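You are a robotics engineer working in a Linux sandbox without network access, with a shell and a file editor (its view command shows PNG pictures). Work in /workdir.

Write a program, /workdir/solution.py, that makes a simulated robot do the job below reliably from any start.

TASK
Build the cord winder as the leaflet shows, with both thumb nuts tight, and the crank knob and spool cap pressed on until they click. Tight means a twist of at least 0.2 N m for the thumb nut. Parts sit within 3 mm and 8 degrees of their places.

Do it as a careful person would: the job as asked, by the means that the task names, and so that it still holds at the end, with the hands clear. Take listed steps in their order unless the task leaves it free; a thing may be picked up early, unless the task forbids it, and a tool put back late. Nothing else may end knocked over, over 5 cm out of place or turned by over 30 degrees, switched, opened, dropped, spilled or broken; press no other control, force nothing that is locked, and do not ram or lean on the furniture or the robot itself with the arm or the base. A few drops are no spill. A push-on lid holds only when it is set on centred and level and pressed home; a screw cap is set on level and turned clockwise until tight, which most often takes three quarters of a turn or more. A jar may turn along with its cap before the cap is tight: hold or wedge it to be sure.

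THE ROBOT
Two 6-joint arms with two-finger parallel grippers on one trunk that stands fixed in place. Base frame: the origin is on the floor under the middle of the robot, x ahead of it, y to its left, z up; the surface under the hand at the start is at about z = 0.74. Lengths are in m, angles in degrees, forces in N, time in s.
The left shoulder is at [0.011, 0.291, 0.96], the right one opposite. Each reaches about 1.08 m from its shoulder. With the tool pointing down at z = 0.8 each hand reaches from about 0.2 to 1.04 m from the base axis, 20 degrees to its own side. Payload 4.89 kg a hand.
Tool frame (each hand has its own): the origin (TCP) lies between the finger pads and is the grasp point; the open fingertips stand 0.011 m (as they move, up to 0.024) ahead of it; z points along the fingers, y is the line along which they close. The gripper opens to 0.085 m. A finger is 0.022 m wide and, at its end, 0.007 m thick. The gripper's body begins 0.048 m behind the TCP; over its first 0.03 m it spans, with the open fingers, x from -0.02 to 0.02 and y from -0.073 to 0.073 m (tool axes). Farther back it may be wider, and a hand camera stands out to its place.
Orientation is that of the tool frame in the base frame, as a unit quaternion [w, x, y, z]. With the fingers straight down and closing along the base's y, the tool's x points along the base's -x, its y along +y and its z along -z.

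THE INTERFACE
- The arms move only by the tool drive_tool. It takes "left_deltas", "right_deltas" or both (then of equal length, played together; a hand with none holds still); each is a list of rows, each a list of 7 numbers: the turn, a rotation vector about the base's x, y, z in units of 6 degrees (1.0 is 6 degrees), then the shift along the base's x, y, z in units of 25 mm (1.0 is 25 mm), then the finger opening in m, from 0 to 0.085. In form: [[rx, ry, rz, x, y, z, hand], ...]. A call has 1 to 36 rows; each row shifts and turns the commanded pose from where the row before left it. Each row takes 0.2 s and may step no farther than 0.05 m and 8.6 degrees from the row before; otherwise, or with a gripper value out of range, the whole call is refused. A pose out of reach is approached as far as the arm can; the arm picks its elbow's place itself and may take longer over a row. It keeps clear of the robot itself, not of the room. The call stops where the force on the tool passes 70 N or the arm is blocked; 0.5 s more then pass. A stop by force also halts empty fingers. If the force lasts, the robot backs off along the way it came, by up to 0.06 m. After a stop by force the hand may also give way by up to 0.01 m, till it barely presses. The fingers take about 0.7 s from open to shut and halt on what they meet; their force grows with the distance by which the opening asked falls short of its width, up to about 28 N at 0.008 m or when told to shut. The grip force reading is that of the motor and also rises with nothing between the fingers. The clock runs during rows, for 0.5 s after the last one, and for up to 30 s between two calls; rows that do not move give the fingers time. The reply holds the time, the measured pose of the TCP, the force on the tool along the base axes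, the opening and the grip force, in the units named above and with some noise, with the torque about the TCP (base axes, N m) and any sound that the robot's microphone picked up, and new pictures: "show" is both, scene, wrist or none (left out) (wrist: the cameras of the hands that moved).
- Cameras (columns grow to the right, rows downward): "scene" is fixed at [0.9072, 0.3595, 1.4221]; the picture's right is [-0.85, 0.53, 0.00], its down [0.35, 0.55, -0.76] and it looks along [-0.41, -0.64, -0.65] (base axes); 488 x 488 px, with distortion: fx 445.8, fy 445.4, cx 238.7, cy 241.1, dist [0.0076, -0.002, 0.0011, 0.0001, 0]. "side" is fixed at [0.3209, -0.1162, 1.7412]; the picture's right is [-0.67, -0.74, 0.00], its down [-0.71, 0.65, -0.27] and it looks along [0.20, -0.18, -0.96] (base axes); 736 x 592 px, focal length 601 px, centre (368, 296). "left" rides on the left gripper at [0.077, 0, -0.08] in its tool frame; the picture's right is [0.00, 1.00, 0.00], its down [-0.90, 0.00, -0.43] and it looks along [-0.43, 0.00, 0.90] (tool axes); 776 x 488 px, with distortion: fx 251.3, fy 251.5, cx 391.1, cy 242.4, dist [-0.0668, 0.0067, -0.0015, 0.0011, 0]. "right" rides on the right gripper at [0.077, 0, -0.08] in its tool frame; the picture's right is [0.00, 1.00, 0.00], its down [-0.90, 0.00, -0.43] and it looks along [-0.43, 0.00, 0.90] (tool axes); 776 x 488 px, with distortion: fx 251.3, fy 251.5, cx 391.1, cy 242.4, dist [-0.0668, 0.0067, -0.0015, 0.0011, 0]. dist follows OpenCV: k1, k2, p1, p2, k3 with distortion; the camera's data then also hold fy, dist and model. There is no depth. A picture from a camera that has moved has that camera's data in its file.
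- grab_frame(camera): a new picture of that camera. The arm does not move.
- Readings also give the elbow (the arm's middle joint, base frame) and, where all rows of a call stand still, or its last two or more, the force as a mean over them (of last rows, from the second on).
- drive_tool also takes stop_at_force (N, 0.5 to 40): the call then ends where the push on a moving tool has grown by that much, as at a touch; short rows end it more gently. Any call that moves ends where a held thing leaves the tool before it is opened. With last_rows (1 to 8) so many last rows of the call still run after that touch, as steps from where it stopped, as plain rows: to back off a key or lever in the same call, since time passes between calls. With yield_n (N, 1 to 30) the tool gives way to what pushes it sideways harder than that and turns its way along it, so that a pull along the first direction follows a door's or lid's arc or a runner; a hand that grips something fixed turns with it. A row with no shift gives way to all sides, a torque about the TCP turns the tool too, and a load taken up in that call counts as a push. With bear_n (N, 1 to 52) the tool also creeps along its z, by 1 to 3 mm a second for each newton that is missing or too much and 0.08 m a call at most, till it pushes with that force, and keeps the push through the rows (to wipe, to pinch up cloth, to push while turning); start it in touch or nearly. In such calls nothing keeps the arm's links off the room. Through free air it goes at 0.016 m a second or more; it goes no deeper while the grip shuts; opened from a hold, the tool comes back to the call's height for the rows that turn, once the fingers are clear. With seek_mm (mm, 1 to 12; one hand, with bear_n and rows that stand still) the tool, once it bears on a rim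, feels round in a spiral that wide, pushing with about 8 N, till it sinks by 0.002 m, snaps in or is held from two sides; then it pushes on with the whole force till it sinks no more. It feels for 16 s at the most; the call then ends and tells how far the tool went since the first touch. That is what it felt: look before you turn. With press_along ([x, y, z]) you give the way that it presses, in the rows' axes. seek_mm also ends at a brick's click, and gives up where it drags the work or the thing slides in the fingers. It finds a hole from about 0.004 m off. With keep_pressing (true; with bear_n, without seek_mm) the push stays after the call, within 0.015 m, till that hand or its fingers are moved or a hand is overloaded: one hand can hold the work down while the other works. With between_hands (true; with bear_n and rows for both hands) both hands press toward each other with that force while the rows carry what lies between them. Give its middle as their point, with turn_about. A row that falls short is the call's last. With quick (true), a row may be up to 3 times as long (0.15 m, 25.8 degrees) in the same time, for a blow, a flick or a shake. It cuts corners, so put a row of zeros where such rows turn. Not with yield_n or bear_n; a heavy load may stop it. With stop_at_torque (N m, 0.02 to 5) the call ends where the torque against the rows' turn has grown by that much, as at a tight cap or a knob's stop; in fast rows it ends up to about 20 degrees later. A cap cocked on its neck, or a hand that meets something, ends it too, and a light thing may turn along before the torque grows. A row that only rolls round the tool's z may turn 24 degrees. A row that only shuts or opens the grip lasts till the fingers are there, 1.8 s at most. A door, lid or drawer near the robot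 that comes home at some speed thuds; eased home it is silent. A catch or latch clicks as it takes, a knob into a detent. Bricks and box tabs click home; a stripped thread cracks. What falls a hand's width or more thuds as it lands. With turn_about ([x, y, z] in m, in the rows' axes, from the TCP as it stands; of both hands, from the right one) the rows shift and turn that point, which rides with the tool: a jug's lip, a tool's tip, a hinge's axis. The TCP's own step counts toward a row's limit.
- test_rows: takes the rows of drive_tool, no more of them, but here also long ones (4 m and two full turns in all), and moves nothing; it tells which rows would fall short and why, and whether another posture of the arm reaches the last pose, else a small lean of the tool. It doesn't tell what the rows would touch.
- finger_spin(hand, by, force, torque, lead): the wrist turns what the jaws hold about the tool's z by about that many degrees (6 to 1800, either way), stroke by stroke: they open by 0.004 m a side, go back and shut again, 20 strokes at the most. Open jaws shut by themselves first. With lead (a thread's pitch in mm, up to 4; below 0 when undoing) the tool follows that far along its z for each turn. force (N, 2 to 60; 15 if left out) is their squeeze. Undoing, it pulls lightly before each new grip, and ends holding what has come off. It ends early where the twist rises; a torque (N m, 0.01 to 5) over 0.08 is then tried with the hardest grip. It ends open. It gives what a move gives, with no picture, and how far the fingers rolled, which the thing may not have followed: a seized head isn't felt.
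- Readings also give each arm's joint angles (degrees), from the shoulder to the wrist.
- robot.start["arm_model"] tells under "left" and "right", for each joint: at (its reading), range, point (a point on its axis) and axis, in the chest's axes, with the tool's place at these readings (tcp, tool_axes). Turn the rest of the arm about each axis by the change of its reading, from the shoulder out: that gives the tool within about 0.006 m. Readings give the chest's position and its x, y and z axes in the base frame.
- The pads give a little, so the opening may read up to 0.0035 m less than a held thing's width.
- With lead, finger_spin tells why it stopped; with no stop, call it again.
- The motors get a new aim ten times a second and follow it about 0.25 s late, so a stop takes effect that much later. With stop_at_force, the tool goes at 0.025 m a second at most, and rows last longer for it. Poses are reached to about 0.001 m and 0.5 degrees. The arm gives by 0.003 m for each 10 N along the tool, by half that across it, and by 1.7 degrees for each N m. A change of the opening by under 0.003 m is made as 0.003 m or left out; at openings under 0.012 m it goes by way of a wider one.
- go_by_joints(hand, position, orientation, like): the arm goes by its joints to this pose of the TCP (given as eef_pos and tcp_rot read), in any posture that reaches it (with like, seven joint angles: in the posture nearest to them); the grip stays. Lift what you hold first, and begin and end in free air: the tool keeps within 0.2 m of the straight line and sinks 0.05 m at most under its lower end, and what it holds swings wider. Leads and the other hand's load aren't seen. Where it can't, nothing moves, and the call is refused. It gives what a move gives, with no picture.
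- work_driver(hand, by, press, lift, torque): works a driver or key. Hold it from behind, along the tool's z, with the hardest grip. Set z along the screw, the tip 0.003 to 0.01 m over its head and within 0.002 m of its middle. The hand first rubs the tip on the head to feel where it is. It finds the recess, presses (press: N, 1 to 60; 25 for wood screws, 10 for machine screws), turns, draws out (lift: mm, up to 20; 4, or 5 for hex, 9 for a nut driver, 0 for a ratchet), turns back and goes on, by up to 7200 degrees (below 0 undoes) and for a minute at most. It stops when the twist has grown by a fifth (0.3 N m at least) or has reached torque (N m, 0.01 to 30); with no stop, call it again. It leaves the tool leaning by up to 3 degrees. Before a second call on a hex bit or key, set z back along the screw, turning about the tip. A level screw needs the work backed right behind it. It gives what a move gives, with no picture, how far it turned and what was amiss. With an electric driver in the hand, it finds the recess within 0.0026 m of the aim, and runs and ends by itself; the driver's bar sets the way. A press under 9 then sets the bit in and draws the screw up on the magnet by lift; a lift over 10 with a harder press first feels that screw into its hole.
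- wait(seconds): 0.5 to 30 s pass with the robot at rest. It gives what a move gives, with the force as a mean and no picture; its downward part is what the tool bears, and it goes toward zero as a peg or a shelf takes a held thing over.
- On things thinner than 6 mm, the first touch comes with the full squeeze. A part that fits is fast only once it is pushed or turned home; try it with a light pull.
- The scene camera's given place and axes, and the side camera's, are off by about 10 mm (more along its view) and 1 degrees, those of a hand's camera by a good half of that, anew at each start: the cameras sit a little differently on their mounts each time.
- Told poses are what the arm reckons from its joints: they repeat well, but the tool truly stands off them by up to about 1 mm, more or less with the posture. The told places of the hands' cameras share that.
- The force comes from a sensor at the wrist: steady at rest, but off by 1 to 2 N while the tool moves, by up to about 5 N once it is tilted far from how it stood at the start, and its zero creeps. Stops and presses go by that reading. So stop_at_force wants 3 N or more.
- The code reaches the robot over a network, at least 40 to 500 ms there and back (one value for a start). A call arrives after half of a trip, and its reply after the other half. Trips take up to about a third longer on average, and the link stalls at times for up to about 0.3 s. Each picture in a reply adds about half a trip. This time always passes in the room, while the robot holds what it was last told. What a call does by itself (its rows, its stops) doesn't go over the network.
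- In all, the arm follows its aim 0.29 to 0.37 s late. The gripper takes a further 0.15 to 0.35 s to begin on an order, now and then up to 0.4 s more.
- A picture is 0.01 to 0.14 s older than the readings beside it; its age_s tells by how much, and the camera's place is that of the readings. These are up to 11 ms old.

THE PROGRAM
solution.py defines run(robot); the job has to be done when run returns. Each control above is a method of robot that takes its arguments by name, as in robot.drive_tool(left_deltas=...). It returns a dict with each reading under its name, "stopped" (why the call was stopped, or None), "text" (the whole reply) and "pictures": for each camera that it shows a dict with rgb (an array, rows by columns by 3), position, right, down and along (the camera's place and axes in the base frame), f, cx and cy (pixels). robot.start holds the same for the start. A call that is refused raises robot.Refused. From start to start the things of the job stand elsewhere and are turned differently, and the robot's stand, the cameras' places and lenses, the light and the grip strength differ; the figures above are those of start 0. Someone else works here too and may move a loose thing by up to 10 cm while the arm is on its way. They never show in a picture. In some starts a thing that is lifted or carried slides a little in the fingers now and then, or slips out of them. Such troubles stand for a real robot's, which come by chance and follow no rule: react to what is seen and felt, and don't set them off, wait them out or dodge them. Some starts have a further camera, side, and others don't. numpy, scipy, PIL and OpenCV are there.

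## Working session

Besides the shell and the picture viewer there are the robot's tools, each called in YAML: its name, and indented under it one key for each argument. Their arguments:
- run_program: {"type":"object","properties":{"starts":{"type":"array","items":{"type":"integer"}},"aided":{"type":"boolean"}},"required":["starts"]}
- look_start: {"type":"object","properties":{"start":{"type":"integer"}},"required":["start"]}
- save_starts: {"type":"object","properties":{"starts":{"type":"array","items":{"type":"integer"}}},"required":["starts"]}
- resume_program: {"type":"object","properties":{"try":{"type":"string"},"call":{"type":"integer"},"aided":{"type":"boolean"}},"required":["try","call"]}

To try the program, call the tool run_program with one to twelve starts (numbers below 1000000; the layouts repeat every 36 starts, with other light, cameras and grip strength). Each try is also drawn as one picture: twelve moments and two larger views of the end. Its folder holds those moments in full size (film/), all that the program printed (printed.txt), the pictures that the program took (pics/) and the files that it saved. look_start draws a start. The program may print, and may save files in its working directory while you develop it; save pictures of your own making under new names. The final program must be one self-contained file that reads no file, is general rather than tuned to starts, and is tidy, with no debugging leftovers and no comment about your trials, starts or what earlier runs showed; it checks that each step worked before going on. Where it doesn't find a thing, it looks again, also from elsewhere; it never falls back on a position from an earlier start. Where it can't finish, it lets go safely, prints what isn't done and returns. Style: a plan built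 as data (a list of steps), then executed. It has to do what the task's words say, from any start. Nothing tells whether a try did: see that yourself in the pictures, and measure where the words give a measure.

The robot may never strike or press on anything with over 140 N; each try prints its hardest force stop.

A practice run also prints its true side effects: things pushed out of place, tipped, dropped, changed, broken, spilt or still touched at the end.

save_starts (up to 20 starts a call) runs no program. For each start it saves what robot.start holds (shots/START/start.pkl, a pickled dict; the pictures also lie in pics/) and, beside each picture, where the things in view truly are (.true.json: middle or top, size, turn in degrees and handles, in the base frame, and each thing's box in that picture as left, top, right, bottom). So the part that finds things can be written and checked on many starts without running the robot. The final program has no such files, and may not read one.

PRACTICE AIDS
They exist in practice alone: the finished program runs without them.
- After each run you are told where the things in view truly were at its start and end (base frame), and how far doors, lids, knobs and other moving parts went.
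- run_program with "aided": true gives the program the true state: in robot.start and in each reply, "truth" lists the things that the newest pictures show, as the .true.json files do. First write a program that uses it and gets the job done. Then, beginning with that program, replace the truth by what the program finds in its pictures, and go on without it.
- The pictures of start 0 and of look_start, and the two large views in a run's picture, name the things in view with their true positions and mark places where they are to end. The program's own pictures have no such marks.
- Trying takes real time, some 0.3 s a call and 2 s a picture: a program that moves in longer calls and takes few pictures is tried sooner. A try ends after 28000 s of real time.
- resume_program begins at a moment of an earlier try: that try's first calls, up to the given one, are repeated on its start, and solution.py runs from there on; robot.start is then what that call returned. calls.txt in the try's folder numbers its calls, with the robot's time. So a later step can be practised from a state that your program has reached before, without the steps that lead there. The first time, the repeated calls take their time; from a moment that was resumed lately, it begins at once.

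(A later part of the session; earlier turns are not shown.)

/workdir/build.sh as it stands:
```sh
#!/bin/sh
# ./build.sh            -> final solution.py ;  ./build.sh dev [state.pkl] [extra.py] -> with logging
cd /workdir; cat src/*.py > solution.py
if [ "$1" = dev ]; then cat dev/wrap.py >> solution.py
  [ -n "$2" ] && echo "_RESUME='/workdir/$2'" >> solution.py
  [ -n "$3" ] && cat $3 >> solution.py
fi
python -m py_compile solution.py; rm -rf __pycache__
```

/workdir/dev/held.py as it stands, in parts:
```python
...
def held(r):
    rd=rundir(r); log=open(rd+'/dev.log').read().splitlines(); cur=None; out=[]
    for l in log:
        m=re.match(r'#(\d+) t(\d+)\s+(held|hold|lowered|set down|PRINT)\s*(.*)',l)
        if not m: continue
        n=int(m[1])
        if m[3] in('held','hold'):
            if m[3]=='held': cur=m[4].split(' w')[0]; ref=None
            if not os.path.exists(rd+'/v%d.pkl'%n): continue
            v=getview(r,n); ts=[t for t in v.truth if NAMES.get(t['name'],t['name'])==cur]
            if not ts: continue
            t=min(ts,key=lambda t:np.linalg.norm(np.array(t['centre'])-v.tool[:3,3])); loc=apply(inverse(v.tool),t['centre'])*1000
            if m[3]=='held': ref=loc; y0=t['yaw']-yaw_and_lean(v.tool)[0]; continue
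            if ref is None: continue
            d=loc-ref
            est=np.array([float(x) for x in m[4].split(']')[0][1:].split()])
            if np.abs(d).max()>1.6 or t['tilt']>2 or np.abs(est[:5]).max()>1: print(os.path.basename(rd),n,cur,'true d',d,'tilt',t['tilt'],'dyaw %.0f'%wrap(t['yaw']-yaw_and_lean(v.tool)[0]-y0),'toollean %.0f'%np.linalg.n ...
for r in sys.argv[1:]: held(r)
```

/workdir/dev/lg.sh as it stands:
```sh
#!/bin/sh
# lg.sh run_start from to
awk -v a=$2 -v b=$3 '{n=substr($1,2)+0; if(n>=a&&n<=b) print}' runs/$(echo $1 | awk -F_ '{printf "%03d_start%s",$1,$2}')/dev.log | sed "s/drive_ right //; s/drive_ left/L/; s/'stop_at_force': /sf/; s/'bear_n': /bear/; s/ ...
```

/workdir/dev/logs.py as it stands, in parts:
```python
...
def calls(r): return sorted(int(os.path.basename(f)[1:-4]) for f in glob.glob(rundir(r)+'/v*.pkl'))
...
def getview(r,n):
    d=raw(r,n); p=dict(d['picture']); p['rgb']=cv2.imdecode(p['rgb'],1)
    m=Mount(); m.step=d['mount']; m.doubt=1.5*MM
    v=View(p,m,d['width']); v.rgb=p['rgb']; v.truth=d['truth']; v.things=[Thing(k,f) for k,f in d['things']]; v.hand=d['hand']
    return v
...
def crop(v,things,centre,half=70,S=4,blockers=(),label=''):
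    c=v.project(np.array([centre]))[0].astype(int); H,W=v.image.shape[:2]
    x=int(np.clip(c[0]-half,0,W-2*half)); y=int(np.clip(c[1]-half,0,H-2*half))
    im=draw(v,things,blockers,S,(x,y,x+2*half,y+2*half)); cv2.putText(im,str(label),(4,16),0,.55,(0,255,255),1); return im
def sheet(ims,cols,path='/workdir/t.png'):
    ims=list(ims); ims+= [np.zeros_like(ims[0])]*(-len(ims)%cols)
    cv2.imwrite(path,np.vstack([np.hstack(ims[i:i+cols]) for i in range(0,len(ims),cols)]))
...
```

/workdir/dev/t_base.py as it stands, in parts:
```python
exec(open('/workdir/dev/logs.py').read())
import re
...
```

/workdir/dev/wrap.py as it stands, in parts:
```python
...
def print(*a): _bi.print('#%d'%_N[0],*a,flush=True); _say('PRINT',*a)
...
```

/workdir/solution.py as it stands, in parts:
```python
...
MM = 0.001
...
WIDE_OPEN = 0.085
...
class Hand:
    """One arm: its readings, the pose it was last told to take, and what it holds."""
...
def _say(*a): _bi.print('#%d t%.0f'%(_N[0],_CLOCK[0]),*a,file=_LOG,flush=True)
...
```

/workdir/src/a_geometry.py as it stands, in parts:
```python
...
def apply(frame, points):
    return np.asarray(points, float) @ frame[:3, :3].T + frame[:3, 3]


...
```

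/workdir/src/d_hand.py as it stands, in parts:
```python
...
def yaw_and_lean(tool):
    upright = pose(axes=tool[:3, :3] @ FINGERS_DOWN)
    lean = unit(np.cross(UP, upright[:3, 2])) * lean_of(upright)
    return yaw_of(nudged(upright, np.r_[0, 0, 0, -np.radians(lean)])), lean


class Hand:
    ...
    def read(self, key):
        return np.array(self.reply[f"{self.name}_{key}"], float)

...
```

run_program:
  starts: [7,11,13,15,18,19,20,23]
  aided: true

```text
start 7: the program ran to its end; ended at 941 s after 309 calls; force stops 0; side effects: none; picture: runs/022_start7/film.png
truly, at the start (base frame, m): winder base middle [0.765, -0.248, 0.764], turned -98.0 degrees; large gear middle [0.888, -0.125, 0.758], turned 13.0 degrees; idler gear middle [0.859, 0.163, 0.745], turned 159.0 degrees; spindle gear middle [0.918, -0.226, 0.778], turned -167.0 degrees; gear bridge middle [0.585, -0.222, 0.745], turned -84.0 degrees; crank middle [0.698, -0.5, 0.755], turned 116.0 degrees; empty spool middle [0.888, -0.313, 0.76], turned -157.0 degrees; cord guide middle [0.62, -0.602, 0.766], turned 6.0 degrees; thumb nut middle [0.569, -0.073, 0.747], turned 28.0 degrees; thumb nut middle [0.665, 0.1, 0.747], turned 27.0 degrees; crank knob middle [0.824, -0.449, 0.754], turned -37.0 degrees; spool cap middle [0.731, -0.563, 0.747], turned 14.0 degrees; blue lock plunger middle [0.725, 0.345, 0.756], turned -108.0 degrees
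truly, at the end (base frame, m): winder base middle [0.765, -0.249, 0.764], turned -98.0 degrees; large gear middle [0.772, -0.203, 0.774], turned -155.0 degrees; idler gear middle [0.765, -0.249, 0.76], turned 163.0 degrees; spindle gear middle [0.76, -0.281, 0.793], turned -157.0 degrees; gear bridge middle [0.768, -0.232, 0.772], turned -98.0 degrees; crank middle [0.774, -0.186, 0.794], turned 81.0 degrees; empty spool middle [0.761, -0.281, 0.799], turned -97.0 degrees; cord guide middle [0.749, -0.363, 0.78], turned 80.0 degrees; thumb nut middle [0.78, -0.139, 0.784], turned 61.0 degrees; thumb nut middle [0.754, -0.325, 0.784], turned 10.0 degrees; crank knob middle [0.777, -0.166, 0.806], turned -12.0 degrees; spool cap middle [0.76, -0.281, 0.828], turned 48.0 degrees; nest plate middle [0.678, 0.605, 0.747], turned -92.0 degrees
#24 Setback: the large gear slipped from the fingers.
#269 Setback: the fingers did not close on the spool cap as they should.
#307 The cord winder is built.

start 11: the program ran to its end; ended at 819 s after 278 calls; force stops 0; side effects: none; picture: runs/022_start11/film.png
truly, at the start (base frame, m): winder base middle [0.761, -0.305, 0.764], turned -108.0 degrees; large gear middle [0.526, -0.118, 0.758], turned 15.0 degrees; idler gear middle [0.768, -0.009, 0.745], turned 134.0 degrees; spindle gear middle [0.71, 0.097, 0.778], turned 63.0 degrees; gear bridge middle [0.552, -0.254, 0.745], turned 178.0 degrees; crank middle [0.48, -0.463, 0.755], turned 31.0 degrees; empty spool middle [0.822, -0.532, 0.76], turned -57.0 degrees; cord guide middle [0.607, -0.381, 0.766], turned 98.0 degrees; thumb nut middle [0.63, -0.189, 0.747], turned 143.0 degrees; thumb nut middle [0.758, -0.087, 0.747], turned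 76.0 degrees; crank knob middle [0.448, -0.326, 0.754], turned -76.0 degrees; spool cap middle [0.709, -0.651, 0.747], turned 130.0 degrees; blue lock plunger middle [0.625, 0.295, 0.756], turned -108.0 degrees; yellow lock plunger middle [0.705, 0.29, 0.756], turned -75.0 degrees; green lock plunger middle [0.605, 0.365, 0.756], turned -84.0 degrees; leaflet middle [0.959, -0.265, 0.873], turned -90.0 degrees
truly, at the end (base frame, m): winder base middle [0.761, -0.305, 0.764], turned -108.0 degrees; large gear middle [0.776, -0.26, 0.774], turned -109.0 degrees; idler gear middle [0.761, -0.305, 0.76], turned -117.0 degrees; spindle gear middle [0.751, -0.335, 0.793], turned 70.0 degrees; gear bridge middle [0.766, -0.289, 0.772], turned -108.0 degrees; crank middle [0.782, -0.244, 0.794], turned 71.0 degrees; empty spool middle [0.751, -0.335, 0.799], turned -48.0 degrees; cord guide middle [0.725, -0.414, 0.78], turned 71.0 degrees; thumb nut middle [0.796, -0.199, 0.784], turned -146.0 degrees; thumb nut middle [0.737, -0.378, 0.784], turned 95.0 degrees; crank knob middle [0.788, -0.225, 0.806], turned -128.0 degrees; spool cap middle [0.751, -0.335, 0.828], turned 147.0 degrees; nest plate middle [0.578, 0.555, 0.747], turned -92.0 degrees; green lock plunger middle [0.605, 0.365, 0.756], turned -84.0 degrees
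#202 Setback: the crank knob is not where it was.
#214 Setback: the crank knob has slid in the fingers.
#276 The cord winder is built.

start 13: the program ran to its end; ended at 773 s after 267 calls; force stops 0; side effects: none; picture: runs/022_start13/film.png
truly, at the start (base frame, m): winder base middle [0.75, -0.201, 0.764], turned -87.0 degrees; large gear middle [0.662, 0.084, 0.758], turned 79.0 degrees; idler gear middle [0.759, 0.072, 0.745], turned 102.0 degrees; spindle gear middle [0.546, 0.139, 0.778], turned -10.0 degrees; gear bridge middle [0.508, -0.116, 0.745], turned -28.0 degrees; crank middle [0.658, -0.221, 0.755], turned -99.0 degrees; empty spool middle [0.497, -0.432, 0.76], turned -61.0 degrees; cord guide middle [0.669, -0.517, 0.766], turned -95.0 degrees; thumb nut middle [0.677, 0.195, 0.747], turned 21.0 degrees; thumb nut middle [0.884, 0.152, 0.747], turned -150.0 degrees; crank knob middle [0.662, -0.46, 0.754], turned 87.0 degrees; spool cap middle [0.668, -0.565, 0.747], turned 164.0 degrees; blue lock plunger middle [0.625, 0.345, 0.756], turned -108.0 degrees; yellow lock plunger middle [0.705, 0.34, 0.756], turned -75.0 degrees; green lock plunger middle [0.605, 0.415, 0.756], turned -84.0 degrees; white lock plunger middle [0.685, 0.415, 0.756], turned -80.0 degrees
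truly, at the end (base frame, m): winder base middle [0.75, -0.202, 0.764], turned -87.0 degrees; large gear middle [0.748, -0.155, 0.774], turned -31.0 degrees; idler gear middle [0.75, -0.202, 0.76], turned 101.0 degrees; spindle gear middle [0.751, -0.234, 0.793], turned 33.0 degrees; gear bridge middle [0.75, -0.185, 0.772], turned -88.0 degrees; crank middle [0.747, -0.138, 0.794], turned 92.0 degrees; empty spool middle [0.751, -0.233, 0.799], turned -87.0 degrees; cord guide middle [0.756, -0.316, 0.78], turned -88.0 degrees; thumb nut middle [0.745, -0.091, 0.784], turned 66.0 degrees; thumb nut middle [0.754, -0.279, 0.784], turned -107.0 degrees; crank knob middle [0.746, -0.118, 0.806], turned 115.0 degrees; spool cap middle [0.751, -0.234, 0.828], turned -163.0 degrees; nest plate middle [0.578, 0.605, 0.747], turned -92.0 degrees; green lock plunger middle [0.605, 0.415, 0.756], turned -84.0 degrees; blue lock plunger middle [0.625, 0.345, 0.756], turned -108.0 degrees; white lock plunger middle [0.685, 0.415, 0.756], turned -80.0 degrees
#265 The cord winder is built.

start 15: the program ran to its end; ended at 797 s after 271 calls; force stops 0; side effects: none; picture: runs/022_start15/film.png
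truly, at the start (base frame, m): winder base middle [0.772, -0.336, 0.764], turned -90.0 degrees; large gear middle [0.706, -0.007, 0.758], turned 170.0 degrees; idler gear middle [0.828, -0.037, 0.745], turned -85.0 degrees; spindle gear middle [0.864, -0.308, 0.778], turned -134.0 degrees; gear bridge middle [0.625, -0.265, 0.745], turned -101.0 degrees; crank middle [0.653, -0.571, 0.755], turned -147.0 degrees; empty spool middle [0.763, -0.564, 0.76], turned -12.0 degrees; cord guide middle [0.862, -0.586, 0.766], turned -49.0 degrees; thumb nut middle [0.847, 0.069, 0.747], turned -128.0 degrees; thumb nut middle [0.624, -0.078, 0.747], turned 55.0 degrees; crank knob middle [0.816, -0.676, 0.754], turned 69.0 degrees; spool cap middle [0.566, -0.649, 0.747], turned -24.0 degrees; blue lock plunger middle [0.725, 0.245, 0.756], turned -108.0 degrees; green lock plunger middle [0.705, 0.315, 0.756], turned -84.0 degrees; yellow lock plunger middle [0.805, 0.24, 0.756], turned -75.0 degrees
truly, at the end (base frame, m): winder base middle [0.772, -0.336, 0.764], turned -90.0 degrees; large gear middle [0.771, -0.289, 0.774], turned 91.0 degrees; idler gear middle [0.771, -0.335, 0.76], turned 45.0 degrees; spindle gear middle [0.772, -0.368, 0.793], turned -150.0 degrees; gear bridge middle [0.772, -0.319, 0.772], turned -90.0 degrees; crank middle [0.771, -0.272, 0.794], turned 91.0 degrees; empty spool middle [0.772, -0.367, 0.799], turned -31.0 degrees; cord guide middle [0.773, -0.451, 0.78], turned -91.0 degrees; thumb nut middle [0.772, -0.413, 0.784], turned 48.0 degrees; thumb nut middle [0.771, -0.225, 0.784], turned 109.0 degrees; crank knob middle [0.771, -0.252, 0.806], turned 100.0 degrees; spool cap middle [0.772, -0.368, 0.828], turned 5.0 degrees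; nest plate middle [0.678, 0.505, 0.747], turned -92.0 degrees
#119 Setback: the thumb nut is not where it was.
#269 The cord winder is built.

start 18: the program ran to its end; ended at 934 s after 313 calls; force stops 0; side effects: none; picture: runs/022_start18/film.png
truly, at the start (base frame, m): winder base middle [0.802, -0.2, 0.764], turned -89.0 degrees; large gear middle [0.676, -0.352, 0.758], turned -42.0 degrees; idler gear middle [0.81, 0.01, 0.745], turned 85.0 degrees; spindle gear middle [0.891, -0.185, 0.778], turned -153.0 degrees; gear bridge middle [0.597, -0.162, 0.745], turned -140.0 degrees; crank middle [0.821, -0.537, 0.755], turned 43.0 degrees; empty spool middle [0.62, -0.568, 0.76], turned 123.0 degrees; cord guide middle [0.865, -0.446, 0.766], turned -96.0 degrees; thumb nut middle [0.839, 0.178, 0.747], turned 35.0 degrees; thumb nut middle [0.953, 0.112, 0.747], turned 100.0 degrees; crank knob middle [0.66, -0.507, 0.754], turned -82.0 degrees; spool cap middle [0.648, -0.432, 0.747], turned -151.0 degrees; blue lock plunger middle [0.725, 0.345, 0.756], turned -108.0 degrees
truly, at the end (base frame, m): winder base middle [0.802, -0.2, 0.764], turned -89.0 degrees; large gear middle [0.802, -0.153, 0.774], turned -30.0 degrees; idler gear middle [0.803, -0.2, 0.76], turned -155.0 degrees; spindle gear middle [0.803, -0.232, 0.793], turned -149.0 degrees; gear bridge middle [0.802, -0.183, 0.772], turned -90.0 degrees; crank middle [0.802, -0.136, 0.794], turned 90.0 degrees; empty spool middle [0.802, -0.232, 0.799], turned 91.0 degrees; cord guide middle [0.803, -0.315, 0.78], turned -90.0 degrees; thumb nut middle [0.801, -0.089, 0.784], turned 107.0 degrees; thumb nut middle [0.803, -0.277, 0.784], turned 142.0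 degrees; crank knob middle [0.802, -0.116, 0.806], turned -49.0 degrees; spool cap middle [0.803, -0.232, 0.828], turned -132.0 degrees; nest plate middle [0.678, 0.605, 0.747], turned -92.0 degrees
#35 Setback: the spindle gear is not where it was.
#248 Setback: the crank knob does not find its seat.
#311 The cord winder is built.

start 19: the program ran to its end; ended at 908 s after 278 calls; force stops 0; side effects: none; picture: runs/022_start19/film.png
truly, at the start (base frame, m): winder base middle [0.839, -0.279, 0.764], turned -88.0 degrees; large gear middle [0.715, -0.024, 0.758], turned -135.0 degrees; idler gear middle [0.833, 0.022, 0.745], turned 122.0 degrees; spindle gear middle [0.819, -0.099, 0.778], turned -89.0 degrees; gear bridge middle [0.688, -0.257, 0.745], turned 97.0 degrees; crank middle [0.614, -0.352, 0.755], turned 22.0 degrees; empty spool middle [0.707, -0.516, 0.76], turned 80.0 degrees; cord guide middle [0.931, -0.271, 0.766], turned -115.0 degrees; thumb nut middle [0.955, 0.056, 0.747], turned -169.0 degrees; thumb nut middle [0.93, -0.139, 0.747], turned -49.0 degrees; crank knob middle [0.622, -0.478, 0.754], turned 68.0 degrees; spool cap middle [0.85, -0.634, 0.747], turned 154.0 degrees; blue lock plunger middle [0.775, 0.295, 0.756], turned -108.0 degrees
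truly, at the end (base frame, m): winder base middle [0.839, -0.279, 0.764], turned -88.0 degrees; large gear middle [0.837, -0.232, 0.774], turned -88.0 degrees; idler gear middle [0.839, -0.279, 0.76], turned 137.0 degrees; spindle gear middle [0.839, -0.312, 0.793], turned -89.0 degrees; gear bridge middle [0.838, -0.262, 0.772], turned -88.0 degrees; crank middle [0.837, -0.215, 0.793], turned 92.0 degrees; empty spool middle [0.84, -0.311, 0.799], turned 152.0 degrees; cord guide middle [0.842, -0.395, 0.78], turned -89.0 degrees; thumb nut middle [0.841, -0.356, 0.784], turned -106.0 degrees; thumb nut middle [0.836, -0.168, 0.784], turned 134.0 degrees; crank knob middle [0.836, -0.195, 0.806], turned 72.0 degrees; spool cap middle [0.839, -0.312, 0.828], turned 177.0 degrees
#276 The cord winder is built.

start 20: the program ran to its end; ended at 944 s after 308 calls; force stops 0; side effects: none; picture: runs/022_start20/film.png
truly, at the start (base frame, m): winder base middle [0.69, -0.27, 0.764], turned -90.0 degrees; large gear middle [0.842, 0.097, 0.758], turned 85.0 degrees; idler gear middle [0.53, -0.109, 0.745], turned 93.0 degrees; spindle gear middle [0.762, -0.037, 0.778], turned -55.0 degrees; gear bridge middle [0.551, -0.275, 0.745], turned 122.0 degrees; crank middle [0.792, -0.575, 0.755], turned -42.0 degrees; empty spool middle [0.8, -0.321, 0.76], turned 115.0 degrees; cord guide middle [0.676, -0.653, 0.766], turned -30.0 degrees; thumb nut middle [0.802, -0.105, 0.747], turned 113.0 degrees; thumb nut middle [0.698, 0.02, 0.747], turned -14.0 degrees; crank knob middle [0.776, -0.382, 0.754], turned 74.0 degrees; spool cap middle [0.739, -0.443, 0.747], turned -75.0 degrees; blue lock plunger middle [0.625, 0.295, 0.756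], turned -108.0 degrees; yellow lock plunger middle [0.705, 0.29, 0.756], turned -75.0 degrees; green lock plunger middle [0.605, 0.365, 0.756], turned -84.0 degrees; white lock plunger middle [0.685, 0.365, 0.756], turned -80.0 degrees
truly, at the end (base frame, m): winder base middle [0.689, -0.27, 0.764], turned -90.0 degrees; large gear middle [0.688, -0.223, 0.774], turned 29.0 degrees; idler gear middle [0.689, -0.269, 0.76], turned -122.0 degrees; spindle gear middle [0.689, -0.302, 0.793], turned -85.0 degrees; gear bridge middle [0.688, -0.253, 0.772], turned -90.0 degrees; crank middle [0.688, -0.206, 0.793], turned 90.0 degrees; empty spool middle [0.689, -0.301, 0.799], turned 95.0 degrees; cord guide middle [0.689, -0.384, 0.78], turned -90.0 degrees; thumb nut middle [0.689, -0.347, 0.784], turned 125.0 degrees; thumb nut middle [0.688, -0.159, 0.784], turned -157.0 degrees; crank knob middle [0.688, -0.185, 0.806], turned 88.0 degrees; spool cap middle [0.689, -0.302, 0.828], turned -54.0 degrees; green lock plunger middle [0.605, 0.365, 0.756], turned -84.0 degrees
#80 Setback: the bridge slipped from the fingers.
#216 Setback: the crank has slid in the fingers.
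#228 Setback: the crank slipped from the fingers.
#306 The cord winder is built.

start 23: the program ran to its end; ended at 1013 s after 319 calls; force stops 0; side effects: none; picture: runs/022_start23/film.png
truly, at the start (base frame, m): winder base middle [0.766, -0.277, 0.764], turned -77.0 degrees; large gear middle [0.912, 0.038, 0.758], turned -148.0 degrees; idler gear middle [0.796, 0.126, 0.745], turned 44.0 degrees; spindle gear middle [0.84, -0.06, 0.778], turned 139.0 degrees; gear bridge middle [0.604, -0.456, 0.745], turned 93.0 degrees; crank middle [0.568, -0.249, 0.755], turned -82.0 degrees; empty spool middle [0.821, -0.516, 0.76], turned -146.0 degrees; cord guide middle [0.661, -0.484, 0.766], turned 140.0 degrees; thumb nut middle [0.881, -0.179, 0.747], turned 23.0 degrees; thumb nut middle [0.847, 0.203, 0.747], turned 22.0 degrees; crank knob middle [0.899, -0.531, 0.754], turned 19.0 degrees; spool cap middle [0.905, -0.445, 0.747], turned -113.0 degrees; blue lock plunger middle [0.725, 0.345, 0.756], turned -108.0 degrees; green lock plunger middle [0.705, 0.415, 0.756], turned -84.0 degrees; yellow lock plunger middle [0.805, 0.34, 0.756], turned -75.0 degrees
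truly, at the end (base frame, m): winder base middle [0.767, -0.277, 0.764], turned -77.0 degrees; large gear middle [0.756, -0.231, 0.774], turned -136.0 degrees; idler gear middle [0.766, -0.276, 0.76], turned 76.0 degrees; spindle gear middle [0.774, -0.308, 0.793], turned 168.0 degrees; gear bridge middle [0.763, -0.26, 0.772], turned -77.0 degrees; crank middle [0.753, -0.214, 0.794], turned 101.0 degrees; empty spool middle [0.774, -0.307, 0.799], turned -131.0 degrees; cord guide middle [0.793, -0.388, 0.78], turned 103.0 degrees; thumb nut middle [0.741, -0.169, 0.784], turned -139.0 degrees; thumb nut middle [0.784, -0.352, 0.784], turned 68.0 degrees; crank knob middle [0.749, -0.194, 0.806], turned 46.0 degrees; spool cap middle [0.774, -0.308, 0.828], turned -105.0 degrees
#93 Setback: the bridge slipped from the fingers.
#317 The cord winder is built.
```

```bash
cd /workdir && python dev/sm.py 22
```

```text
022_start7 base min 0.55 max [1.1 0.7 0.4] recog 0.55 spindle gear 54 | held 0.41 idler gear 71 | conf 0.54 spindle gear 65
    wiggles {'idler gear': 1, 'thumb nut': 3, 'cord guide': 1} tight TTTT ran ['1920', '2000'] thumb [] rss 258
     #31 t132 examined large gear [ 834. -158. 746.] -> [ 839.7 -159. 767.5] lean 22 agr 0.62 true[-0.7 -0. -0.5] tilt 22
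     #276 t836 examined spool cap [ 702. -618. 746.] -> [ 701.9 -615.6 747.5] lean 0 agr 0.86 true[ 0.1 0.6 -0.5] tilt 0
022_start11 base min 0.55 max [0.6 0.7 0.2] recog 0.56 spindle gear 33 | held 0.48 spool 236 | conf 0.48 spindle gear 46
    wiggles {'spindle gear': 1, 'thumb nut': 2, 'cord guide': 1} tight TTTT ran ['1920', '1976'] thumb [] rss 236
     #202 t590 recognise crank knob SETBACK [-1.6 -1.6 0. ] 0.03
     #209 t617 examined crank knob [ 382. -262. 746.] -> [ 383.5 -263.7 754.1] lean 0 agr 0.90 true[ 0.5 -0.3 -0.1] tilt 0
     #214 t649 hold False [ 0. 0. -6.5 0. 0. 0. ] 0.08
022_start13 base min 0.63 max [1.  0.4 0.4] recog 0.53 thumb nut 117 | held 0.46 cord guide 253 | conf 0.53 spindle gear 45
    wiggles {'large gear': 1, 'idler gear': 1, 'thumb nut': 1} tight TTTT ran ['1920', '2000'] thumb [] rss 248
022_start15 base min 0.58 max [0.5 0.8 0.3] recog 0.59 spindle gear 34 | held 0.49 cord guide 254 | conf 0.56 spindle gear 47
    wiggles {'large gear': 1, 'spindle gear': 1, 'thumb nut': 1, 'cord guide': 1} tight TTTT ran ['1920', '1976'] thumb [] rss 256
     #119 t372 recognise thumb nut SETBACK [1. 1.2 0. ] 0.03
     #128 t414 examined thumb nut [850. 6. 746.] -> [847.1 6.3 747.5] lean 0 agr 0.52 true[-0.1 -0.3 -0.5] tilt 0
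022_start18 base min 0.44 max [0.6 0.4 0.2] recog 0.49 spindle gear 43 | held 0.37 cord guide 299 | conf 0.47 spindle gear 58
    wiggles {'large gear': 1, 'spindle gear': 2, 'crank knob': 4} tight TTTT ran ['1920', '2000'] thumb [] rss 257
     #35 t130 recognise spindle gear SETBACK [ 0.1 0.4 29.6] 0.41
     #42 t157 examined spindle gear [ 890. -186. 746.] -> [ 890.3 -184.2 777.7] lean 0 agr 0.54 true[ 0.7 -0.8 0.3] tilt 0
022_start19 base min 0.43 max [1.2 1.3 0.2] recog 0.51 thumb nut 130 | held 0.41 cord guide 264 | conf 0.47 spindle gear 45
    wiggles {'spindle gear': 1, 'bridge': 1, 'thumb nut': 2} tight TTTT ran ['1920', '2000'] thumb [] rss 258
022_start20 base min 0.47 max [0.7 1.9 1. ] recog 0.49 large gear 20 | held 0.42 large gear 24 | conf 0.5 spindle gear 60
    wiggles {'large gear': 1, 'spindle gear': 2, 'bridge': 2, 'crank': 1, 'cord guide': 1} tight TTTT ran ['1920', '1976'] thumb [] rss 273
     #87 t296 examined bridge [ 566. -270. 746.] -> [ 567.4 -271.7 745. ] lean 0 agr 0.77 true[ 1.6 -1.3 0. ] tilt 0
     #216 t686 hold False [-0. 0.5 0. 0. 0. -0.1] 0.21
     #235 t740 examined crank [686. -86. 746.] -> [685. -76.4 755.1] lean 0 agr 0.71 true[ 1. -0.6 -0.1] tilt 0
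022_start23 base min 0.47 max [1.1 1.6 0.6] recog 0.48 thumb nut 115 | held 0.38 thumb nut 177 | conf 0.42 spindle gear 60
    wiggles {'idler gear': 1, 'thumb nut': 5, 'crank': 1, 'spool': 1, 'cord guide': 1} tight TTTT ran ['1920', '2000'] thumb [] rss 254
     #35 t156 examined large gear [766. 10. 746.] -> [717.2 69.4 758.2] lean 0 agr 0.56 true[-0.2 -0.4 -0.2] tilt 0
     #100 t376 examined bridge [ 662. -418. 746.] -> [ 654. -427.1 745. ] lean 0 agr 0.71 true[0. 0.1 0. ] tilt 0
```

```bash
cd /workdir && sh dev/lg.sh 22_18 225 275 170; echo ------; sh dev/lg.sh 22_20 205 245 170
```

```text
#225 t690 base [ 0.6 0.2 -0.1] 0.87
#225 t690 hold True [-0. -0. 0. -0. 0. 0.] 0.73
#227 t695 {sf4} [ 801.7 -153.3 803.7] F [-0.3 0.1 2. ] w24.1 row 12: force 
#228 t697 {bear4} [ 801.8 -153.6 803.6] F [0.5 1.8 4.7] w24.1 
#228 t697 lowered [ 0. -0.2 -0.2 0.1 -0. 0. ]
#229 t698 {sf12} [ 801.6 -153.6 803.6] F [-0.2 1.5 4.5] w24.1 
#232 t703 base [ 0.1 -0.2 -0.1] 0.88
#232 t703 confirmed crank 0.75 [-0.1 -0.5 -0.1] yaw 179.8
#232 t703 STEP press_on crank knob cpu 100 rss 257
#233 t705 grasp crank knob right drawback 0 lean 0 roll 72
#234 t710 recognise crank knob [0.3 0.7 2.5] 0.77
#234 t710 grasp crank knob right drawback 0 lean 0 roll 75
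#235 t712 recognise crank knob [ 0.1 -0. -0.3] 0.76
#236 t716 {sf6} [ 660.2 -506.6 770.6] F [-0.4 -0.1 0.7] w42.9 
#237 t718 held crank knob w18.9 [ 0.2 0.1 0.2 -0.2 0.1 -0.4] 0.46
#238 t726 base [-0.2 0.1 -0.1] 0.75
#238 t726 hold True [ 1.1 1.3 0. -0. 0. -0.2] 0.65
#239 t728 base [-0.3 -0. -0.1] 0.72
#239 t728 hold True [-0. -0. -0. -0. 0. -0.2] 0.59
#241 t731 {sf4} [ 800. -118. 836.1] F [-0.5 0.2 1.3] w18.9 row 6: force 
#242 t736 {bear4} [ 800.3 -118. 836. ] F [-0.4 -0.2 2.7] w18.9 
#242 t736 wiggle 0.5 0 sank 0.1
#243 t737 {sf4} [ 800.6 -117.9 836.3] F [-0.7 -0.3 1.5] w18.9 row 3: force 
#244 t741 {bear4} [ 800.5 -118.2 836.3] F [-0.5 -0.4 3.2] w18.9 
#244 t741 wiggle 1.1 0 sank -0.0
#245 t742 {sf4} [ 800.7 -118.3 836.3] F [-0.4 0.2 2.2] w18.9 row 3: force 
#246 t747 {bear4} [ 800.3 -118.5 836.2] F [-0.8 -0.8 3.2] w18.9 
#246 t747 wiggle 1.7 0 sank 0.1
#247 t748 {sf4} [ 800.5 -118.6 836.2] F [-0.8 0. 1.3] w18.9 row 3: force 
#248 t752 {bear4} [ 800.5 -118.5 836.1] F [-0.4 -0.7 5. ] w18.9 
#248 t752 wiggle 2.3 0 sank 0.1
#248 t752 PRINT Setback: the crank knob does not find its seat.
#249 t756 hold True [ 0. 0. 0. 0. 0. -0.1] 0.69
#251 t760 {sf3} [ 649.3 -112. 768.9] F [-0.4 0.1 1. ] w18.9 row 10: force 
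#253 t764 put down crank knob [ 649.8 -110. 754.1] lean 0 known 1
#257 t778 base [ 0.1 -0.3 -0. ] 0.74
#257 t778 grasp crank knob right drawback 0 lean 0 roll -77
#258 t784 recognise crank knob [-2.2 -1.2 2.2] 0.85
#258 t784 grasp crank knob right drawback 0 lean 0 roll -65
#259 t786 recognise crank knob [ 0.1 -0.3 0.4] 0.81
#260 t790 {sf6} [ 648.9 -112.1 769.9] F [-0.3 0. 0.5] w42.5 
#261 t793 held crank knob w18.9 [ 0.1 -0.8 0.7 -0.2 0. 0.1] 0.66
#262 t797 base [ 0. -0. -0.1] 0.71
#262 t797 hold True [-0. 0.1 -0. 0. 0. 0. ] 0.70
#263 t799 base [ 0.2 -0.1 -0.1] 0.69
#263 t799 hold True [-0. 0. -0. 0. -0. -0.1] 0.70
#265 t804 {sf4} [ 800.6 -115.7 822.9] F [-0.6 0.1 1.5] w18.9 row 13: force 
#266 t806 {bear4} [ 800.7 -115.6 822.8] F [-0.5 -0.1 3.9] w18.9 
#266 t806 lowered [ 0.6 0.3 1.7 0.1 -0.1 -0. ]
#267 t808 {sf28} [ 801.5 -115.4 821.1] F [-3.7 -0.7 19.7] w18.9 heard: snap
#268 t811 STEP put_on spool cpu 107 rss 257
#269 t812 grasp spool right drawback 0 lean 0 roll -51
#270 t817 recognise spool [-0.1 0.5 52.6] 0.75
#270 t817 grasp spool right drawback 0 lean 0 roll -48
#271 t820 recognise spool [-0.3 -0. 0.2] 0.73
#272 t824 {sf6} [ 619.7 -568.1 762.4] F [-0.2 0.2 0.3] w70.3 
#273 t826 held spool w44.8 [-0.5 -0.6 -0.3 -0.3 -0. 1.6] 0.43
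#274 t834 base [-0.1 0.1 -0. ] 0.88
#274 t834 hold True [ 0.1 0.1 -0. 0. 0. 2.1] 0.55
#275 t836 base [ 0.3 -0. -0.1] 0.80
#275 t836 hold True [ 0. 0. -0. 0. 0. 1.3] 0.53
------
#206 t661 base [ 0.2 -1.2 0.3] 0.55
#209 t665 {'stop_at_torque': 0.28} [ 687.7 -346. 803.2] F [-0.6 -0.1 -0.3] w25.3 Tz -0.130 row 3: the torque grew by the amount asked 
#210 t666 tight True
#210 t666 STEP put_on crank cpu 99 rss 239
#211 t668 grasp crank right drawback 0 lean 0 roll 160
#212 t671 recognise crank [-0.1 0.3 0.1] 0.64
#212 t671 grasp crank right drawback 0 lean 0 roll 160
#213 t673 recognise crank [ 0.5 -0.1 -0.2] 0.60
#214 t677 {sf6} [ 779.1 -563.7 765. ] F [-0.8 0.1 0.1] w47.7 
#215 t679 held crank w23.9 [ 0.4 -0.4 0.3 0.2 -0.3 0.4] 0.50
#216 t686 base [-0.4 -1.5 0.1] 0.82
#216 t686 hold False [-0. 0.5 0. 0. 0. -0.1] 0.21
#216 t686 PRINT Setback: the crank has slid in the fingers.
#217 t691 hold True [ 0.1 -0.2 -0. 0. 0. 2. ] 0.37
#219 t695 {sf3} [682.8 -64.6 765.1] F [-0.9 -0.1 -0.2] w23.9 row 9: force 
#221 t698 put down crank [679.4 -48. 755.1] lean 0 known 1
#222 t700 grasp crank right drawback 0 lean 0 roll -97
#223 t702 recognise crank [1.4 0.8 0.9] 0.70
#223 t702 grasp crank right drawback 0 lean 0 roll -96
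#224 t705 recognise crank [-0.2 -0.3 0. ] 0.68
#225 t709 {sf6} [682. -63.1 765.3] F [-0.6 0.3 -0.1] w48.1 
#226 t710 held crank w23.9 [-1.2 -0.3 0.3 0.1 0. -0.2] 0.60
#227 t712 {} [ 683. -107.1 823.7] F [-0.3 0.6 -1.5] w0.0 row 6: the held thing left the tool 
#228 t714 PRINT Setback: the crank slipped from the fingers.
#235 t740 examined crank [686. -86. 746.] -> [685. -76.4 755.1] lean 0 agr 0.71 true[ 1. -0.6 -0.1] tilt 0
#235 t740 grasp crank right drawback 0 lean 0 roll -98
#236 t758 recognise crank [-0. 0. 0.] 0.70
#236 t758 grasp crank right drawback 0 lean 0 roll -97
#237 t760 recognise crank [-0. -0.2 0.1] 0.68
#238 t764 {sf6} [687.4 -92.8 765.2] F [ 0.1 0. -0.3] w48.5 
#239 t766 held crank w23.9 [-1. -0.3 0.2 0. 0.2 -0.4] 0.61
#240 t770 base [-0.4 -1.3 0.2] 0.82
#240 t770 hold True [ 0. 0. -0. -0. -0. -0.] 0.65
#241 t772 base [-0.3 -1.4 0.1] 0.80
#241 t772 hold True [ 0. -0. 0. 0. 0. 0.1] 0.64
#243 t776 {sf4} [ 687.9 -221.8 813.7] F [-0.4 -1.3 0.2] w23.9 row 7: force 
#244 t780 {bear4} [ 687.5 -221.6 804.3] F [ 0.4 -3.2 3.9] w23.9 
#244 t780 wiggle 0.5 8 sank 9.4
#245 t781 {sf4} [ 687.6 -221.7 804.4] F [ 0.5 -1.1 0. ] w23.9 row 3: force 
```

```bash
cd /workdir && sh dev/lg.sh 22_23 15 45 170; echo -----; sh dev/lg.sh 22_23 112 200 170 | grep -v "base \["
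```

```text
#17 t80 mount [-4.3 4.6 -2.1 -4.3 1.1 3. ]
#17 t80 STEP put_on large gear cpu 42 rss 251
#18 t86 grasp large gear left drawback 14 lean 10 roll -42
#20 t101 recognise large gear [ 1.5 -0.2 27.5] 0.60
#20 t101 grasp large gear left drawback 14 lean 10 roll -34
#21 t107 recognise large gear [0. 0.2 0.1] 0.62
#22 t111 L {sf6} [912.6 37.6 776.8] F [ 0.1 -0.4 0. ] w42.2 
#23 t113 held large gear w17.8 [ 1. 0.3 0.8 -0. 0.2 0.3] 0.42
#24 t117 hold True [ 0.4 0.4 -0. -0. 0. 0.3] 0.51
#26 t120 L {sf3} [768.1 9.6 788.3] F [-0.5 0.3 0.6] w13.7 row 3 (left hand): force 
#28 t124 put down large gear [769.7 10. 758.3] lean 0 known 0
#35 t156 examined large gear [766. 10. 746.] -> [717.2 69.4 758.2] lean 0 agr 0.56 true[-0.2 -0.4 -0.2] tilt 0
#35 t156 grasp large gear right drawback 0 lean 0 roll 45
#36 t190 recognise large gear [-0.1 -0.1 -0.2] 0.51
#36 t190 grasp large gear right drawback 0 lean 0 roll 45
#37 t192 recognise large gear [0.3 0.2 0.4] 0.53
#38 t197 {sf6} [717.4 70.1 775.3] F [-1. 0.6 -0.3] w41.4 
#39 t199 held large gear w17.8 [-0.5 0. -0.2 0.1 0. -0.2] 0.44
#40 t205 base [ 0. 0.1 -0. ] 0.68
#40 t205 hold True [-0. 0.1 0. -0. 0. -1.3] 0.32
#41 t207 base [-0.1 0.1 -0. ] 0.72
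#41 t207 hold True [-0. 0. 0. 0. 0. -0.7] 0.39
#43 t213 {sf4} [ 754.8 -230.3 790.9] F [-0.3 0.4 0.6] w17.8 row 15: force 
#44 t214 {bear4} [ 754.8 -230.3 790.9] F [-1.5 0.2 4.1] w17.8 
#44 t214 lowered [ 0. 0.3 -0.4 -0.2 0.1 -0.1]
-----
#112 t436 confirmed bridge 0.82 [0.7 0.4 0.1] yaw 0.0
#112 t436 STEP screw_on thumb nut cpu 123 rss 253
#113 t437 arc [246.4 -73.6]
#113 t437 grasp thumb nut right drawback 0 lean 0 roll -66
#114 t441 recognise thumb nut [0. 0. 1.1] 0.53
#114 t441 grasp thumb nut right drawback 0 lean 0 roll -65
#115 t444 recognise thumb nut [0. 0. 0.] 0.48
#116 t448 {sf6} [ 882.3 -177.8 766.5] F [-0.5 1. -1. ] w49.6 
#117 t450 held thumb nut w25.5 [ 0.4 -0.9 -0.4 0. -0. 0.1] 0.45
#118 t457 hold True [ 0.2 -0.7 -0. -0. 0. -0. ] 0.53
#119 t459 hold True [-0. -0.1 -0. 0. 0. -0. ] 0.53
#122 t464 {sf4} [ 743.5 -168. 815.3] F [-0.5 0.1 -0.3] w25.2 row 5: force 
#123 t468 {bear4} [ 743.8 -168.1 815.2] F [-1.2 -0.1 3.9] w25.2 
#123 t468 wiggle 0.5 0 sank 0.1
#124 t469 {sf4} [ 743.8 -168.1 815.2] F [-0.2 0.1 -0.1] w25.2 row 3: force 
#125 t474 {bear4} [ 743.4 -168.4 815.2] F [-1.3 0.5 4. ] w25.2 
#125 t474 wiggle 1.1 0 sank 0.0
#126 t475 {sf4} [ 743.4 -168.4 815.2] F [-0.5 1.1 0.7] w25.2 row 3: force 
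#127 t479 {bear4} [ 742.1 -169. 813.8] F [-6.3 -2.1 3.5] w25.2 
#127 t479 wiggle 1.7 0 sank 1.4
#128 t481 {sf4} [ 742.2 -169. 813.7] F [-3.4 -0.1 0.7] w25.2 row 3: force 
#129 t485 {bear4} [ 742.5 -169. 808.6] F [-3.1 -0.7 3.4] w25.2 
#129 t485 wiggle 2.3 0 sank 5.1
#130 t486 {sf4} [ 742.5 -169. 808.6] F [-0.6 1.4 0.8] w25.2 row 3: force 
#131 t488 {bear4} [ 742.5 -169. 808.6] F [-1.2 1.2 3.9] w25.2 
#131 t488 lowered [ 0.6 -0.4 4.8 -0.1 -0.1 0.1]
#132 t491 {bear4} [ 740.7 -169.4 808.1] F [2.4 1.6 2.8] w25.2 
#149 t561 {'stop_at_torque': 0.09} [ 742.7 -168.2 802.8] F [-0.9 -0.2 -0.8] w25.2 Tz -0.090 row 8: the torque grew by the amount asked 
#149 t561 ran down 1920
#154 t575 {'stop_at_torque': 0.22} [ 742.6 -169.1 802.6] F [-0.7 -0.1 -1. ] w25.2 Tz -0.170 row 8: the torque grew by the amount asked 
#155 t576 tight True
#160 t587 {'stop_at_torque': 0.28} [ 742.1 -168.8 802.7] F [-0.2 -0.1 -0.1] w25.2 Tz -0.150 row 10: the torque grew by the amount asked 
#161 t588 tight True
#161 t588 STEP screw_on thumb nut cpu 126 rss 254
#162 t590 arc [231.9 131.9]
#162 t590 grasp thumb nut left drawback 11 lean 0 roll -45
#164 t602 recognise thumb nut [ 1.4 -0.6 -2.1] 0.73
#164 t602 grasp thumb nut left drawback 11 lean 0 roll -37
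#165 t606 recognise thumb nut [-0. -0.1 -0. ] 0.52
#166 t610 L {sf6} [848.7 202.8 764.9] F [-0.2 -0.2 0.2] w49.2 
#167 t612 held thumb nut w25.5 [ 0.7 1.3 1.6 -0. 0.2 0.1] 0.48
#168 t616 hold True [ 0.2 0. 0. -0. -0. 0.1] 0.45
#170 t620 L {sf3} [738.7 68.9 765. ] F [-0.6 -0.4 0.6] w25.5 row 9 (left hand): force 
#172 t624 put down thumb nut [739.9 70. 747.6] lean 0 known 1
#172 t624 grasp thumb nut right drawback 0 lean 0 roll 44
#174 t634 recognise thumb nut [-1.8 0.6 1.4] 0.67
#174 t634 grasp thumb nut right drawback 0 lean 0 roll 45
#175 t636 recognise thumb nut [-0.5 0.2 -0.3] 0.64
#176 t641 {sf6} [738. 71.6 765.3] F [0. 1.4 0.3] w49.2 
#177 t642 held thumb nut w25.5 [-0.1 -0.6 1. 0. -0.2 -0.2] 0.38
#178 t650 hold True [ 0.1 0.2 0. -0. 0. -0. ] 0.51
#179 t653 hold True [ 0. -0.2 0. 0. -0. -0.1] 0.51
#181 t656 {sf4} [ 784.3 -351. 813.2] F [-1.3 1. -0.4] w25.5 row 6: force 
#182 t660 {bear4} [ 783.1 -351.1 808.5] F [-4. 1.7 3.1] w25.5 
#182 t660 wiggle 0.5 0 sank 4.7
#183 t662 {sf4} [ 783.1 -351.1 808.5] F [-0.4 0.4 0.6] w25.5 row 3: force 
#184 t663 {bear4} [ 783.1 -351.1 808.4] F [-1.4 0.4 4.4] w25.5 
#184 t663 lowered [-0.3 1.1 6. 0.1 0.3 0.2]
#185 t667 {bear4} [ 784.8 -350.8 808.1] F [-3.1 1.4 2.9] w25.5 
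```

```bash
cd /workdir && cat dev/logs.py
```

```text
exec(open('/workdir/dev/data.py').read())
np.set_printoptions(precision=1,suppress=True,linewidth=200)
def rundir(r):
    return r if os.path.isdir(str(r)) else glob.glob('/workdir/runs/%03d_start%s'%(int(str(r).split('_')[0]),(str(r).split('_')+['*'])[1]))[0]
def calls(r): return sorted(int(os.path.basename(f)[1:-4]) for f in glob.glob(rundir(r)+'/v*.pkl'))
def raw(r,n): return pickle.load(open(rundir(r)+'/v%d.pkl'%n,'rb'))
def getview(r,n):
    d=raw(r,n); p=dict(d['picture']); p['rgb']=cv2.imdecode(p['rgb'],1)
    m=Mount(); m.step=d['mount']; m.doubt=1.5*MM
    v=View(p,m,d['width']); v.rgb=p['rgb']; v.truth=d['truth']; v.things=[Thing(k,f) for k,f in d['things']]; v.hand=d['hand']
    return v
def rel(a,b):
    d=inverse(a)@b; return np.r_[d[:3,3]*1000,np.degrees(cv2.Rodrigues(d[:3,:3])[0].ravel())]
def crop(v,things,centre,half=70,S=4,blockers=(),label=''):
    c=v.project(np.array([centre]))[0].astype(int); H,W=v.image.shape[:2]
    x=int(np.clip(c[0]-half,0,W-2*half)); y=int(np.clip(c[1]-half,0,H-2*half))
    im=draw(v,things,blockers,S,(x,y,x+2*half,y+2*half)); cv2.putText(im,str(label),(4,16),0,.55,(0,255,255),1); return im
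def sheet(ims,cols,path='/workdir/t.png'):
    ims=list(ims); ims+= [np.zeros_like(ims[0])]*(-len(ims)%cols)
    cv2.imwrite(path,np.vstack([np.hstack(ims[i:i+cols]) for i in range(0,len(ims),cols)]))
def history(r,names):
    last={}
    for n in calls(r):
        for i,t in enumerate(raw(r,n)['truth'] or []):
            if t['name'] in names:
                s=(t['centre'],t['yaw'],t['tilt'],t['foot_top_z'])
                if s not in last.setdefault(t['name'],[])[-2:]: print(n,t['name'],*s); last[t['name']].append(s)
```

```bash
cd /workdir && export OMP_NUM_THREADS=1 OPENBLAS_NUM_THREADS=1 && cat > /tmp/a.py <<'EOF'
exec(open('/workdir/dev/logs.py').read())
ims=[]
for r,ns,kinds in (('22_18',(237,238,239,261,262,263),('crank knob','crank')),):
    cs=calls(r)
    for n in ns:
        v=getview(r,n)
        nxt=getview(r,cs[cs.index(n)+1])
        for k in kinds:
            t=[t for t in v.things if t.kind==k][0]
            T=[x for x in v.truth if x['name']==k]
            print(n,k,t.middle*1000,[(x['centre'],x['yaw'],x['tilt']) for x in T], 'tool',v.tool[:3,3]*1000, 'yaw %.0f'%yaw_and_lean(v.tool)[0])
        th=[t for t in v.things if t.kind in kinds]
        tr=[x for x in v.truth if x['name']=='crank knob']
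        c=apply(v.tool,(0,0,0.015))
        im=cv2.resize(v.rgb,None,fx=1,fy=1)
        ims.append(crop(v,[],c,half=70,S=3,label=n))
sheet(ims,3)
EOF
python /tmp/a.py
```

```text
237 crank knob [ 659.9 -506.5  754.1] [([0.66, -0.507, 0.754], -82.0, 0)] tool [ 659.6 -506.6  770.5] yaw 54
237 crank [ 801.  -135.3  793.1] [([0.801, -0.136, 0.794], 91.0, 3)] tool [ 659.6 -506.6  770.5] yaw 54
238 crank knob [ 659.8 -506.4  754.1] [([0.801, -0.116, 0.854], -65.0, 0)] tool [ 800.2 -116.4  868.7] yaw 71
238 crank [ 801.  -135.3  793.1] [([0.801, -0.136, 0.794], 91.0, 3)] tool [ 800.2 -116.4  868.7] yaw 71
239 crank knob [ 801.  -114.6  852.3] [([0.8, -0.119, 0.831], -65.0, 0)] tool [ 799.8 -119.1  845.9] yaw 71
239 crank [ 801.3 -135.9  793.1] [([0.801, -0.136, 0.794], 91.0, 3)] tool [ 799.8 -119.1  845.9] yaw 71
261 crank knob [ 648.7 -112.4  754.1] [([0.649, -0.113, 0.754], -56.0, 0)] tool [ 648.2 -111.8  770. ] yaw -48
261 crank [ 800.8 -136.3  793.1] [([0.802, -0.136, 0.793], 91.0, 3)] tool [ 648.2 -111.8  770. ] yaw -48
262 crank knob [ 648.6 -112.4  754.1] [([0.8, -0.116, 0.852], -48.0, 0)] tool [ 799.6 -115.5  867.6] yaw -40
262 crank [ 800.8 -136.3  793.1] [([0.802, -0.136, 0.793], 91.0, 3)] tool [ 799.6 -115.5  867.6] yaw -40
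263 crank knob [ 800.  -115.8  851.7] [([0.801, -0.116, 0.829], -47.0, 0)] tool [ 799.6 -115.6  844.8] yaw -39
263 crank [ 801.3 -136.3  793.1] [([0.802, -0.136, 0.793], 91.0, 3)] tool [ 799.6 -115.6  844.8] yaw -39
```

View /workdir/t.png

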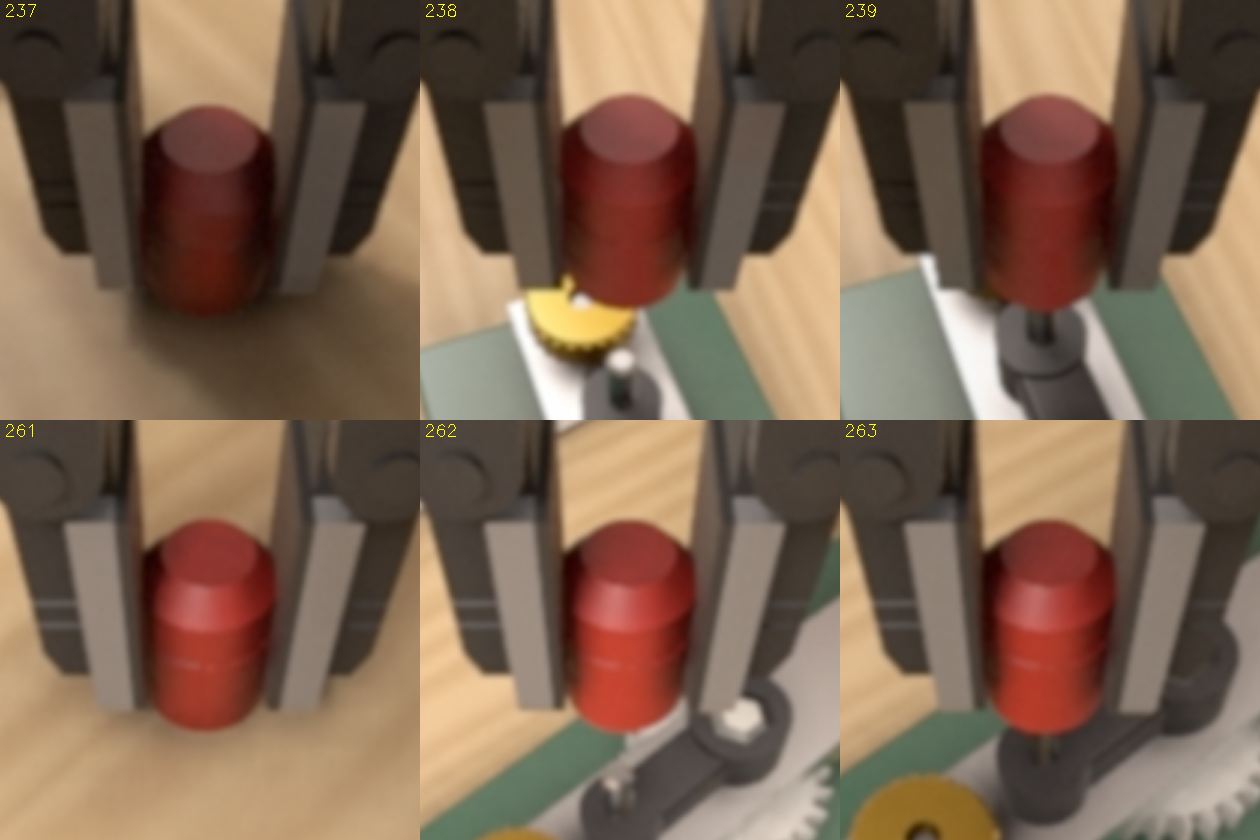

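```bash
cd /workdir && cat > dev/x_drop.py <<'EOF'


# ======== dev experiment: let parts fall on purpose to practise the recovery
_RNG=[None]; _DROPPED={}; _PDROP=0.65
_drive=Hand.drive
def _drv(s,frames,**o):
    if _RNG[0] is None: _RNG[0]=np.random.default_rng(int(s.robot.start['pictures']['right']['rgb'].sum())+_SEED)
    p=s.load
    if p and p.kind!='base' and 'show' in o and len(frames)>8 and id(p) not in _DROPPED:
        _DROPPED[id(p)]=p
        if _RNG[0].random()<_PDROP:
            k=int(_RNG[0].integers(3,min(len(frames)-3,30)))
            st=_drive(s,frames[:k])
            if st: return st
            s.opening=min(WIDE_OPEN,s.grasp.width+14*MM); _drive(s,frames[k:k+2])
            s.opening=0; _drive(s,frames[k+1:k+2]*2)
            _say('DROP',p.kind,k,len(frames),p.middle*1000,'w%.1f'%(s.read('width')*1000))
            return 'dropped'
    return _drive(s,frames,**o)
Hand.drive=_drv
_SEED=0
EOF
./build.sh dev "" dev/x_drop.py && tail -5 solution.py
```

```text
            _say('DROP',p.kind,k,len(frames),p.middle*1000,'w%.1f'%(s.read('width')*1000))
            return 'dropped'
    return _drive(s,frames,**o)
Hand.drive=_drv
_SEED=0
```

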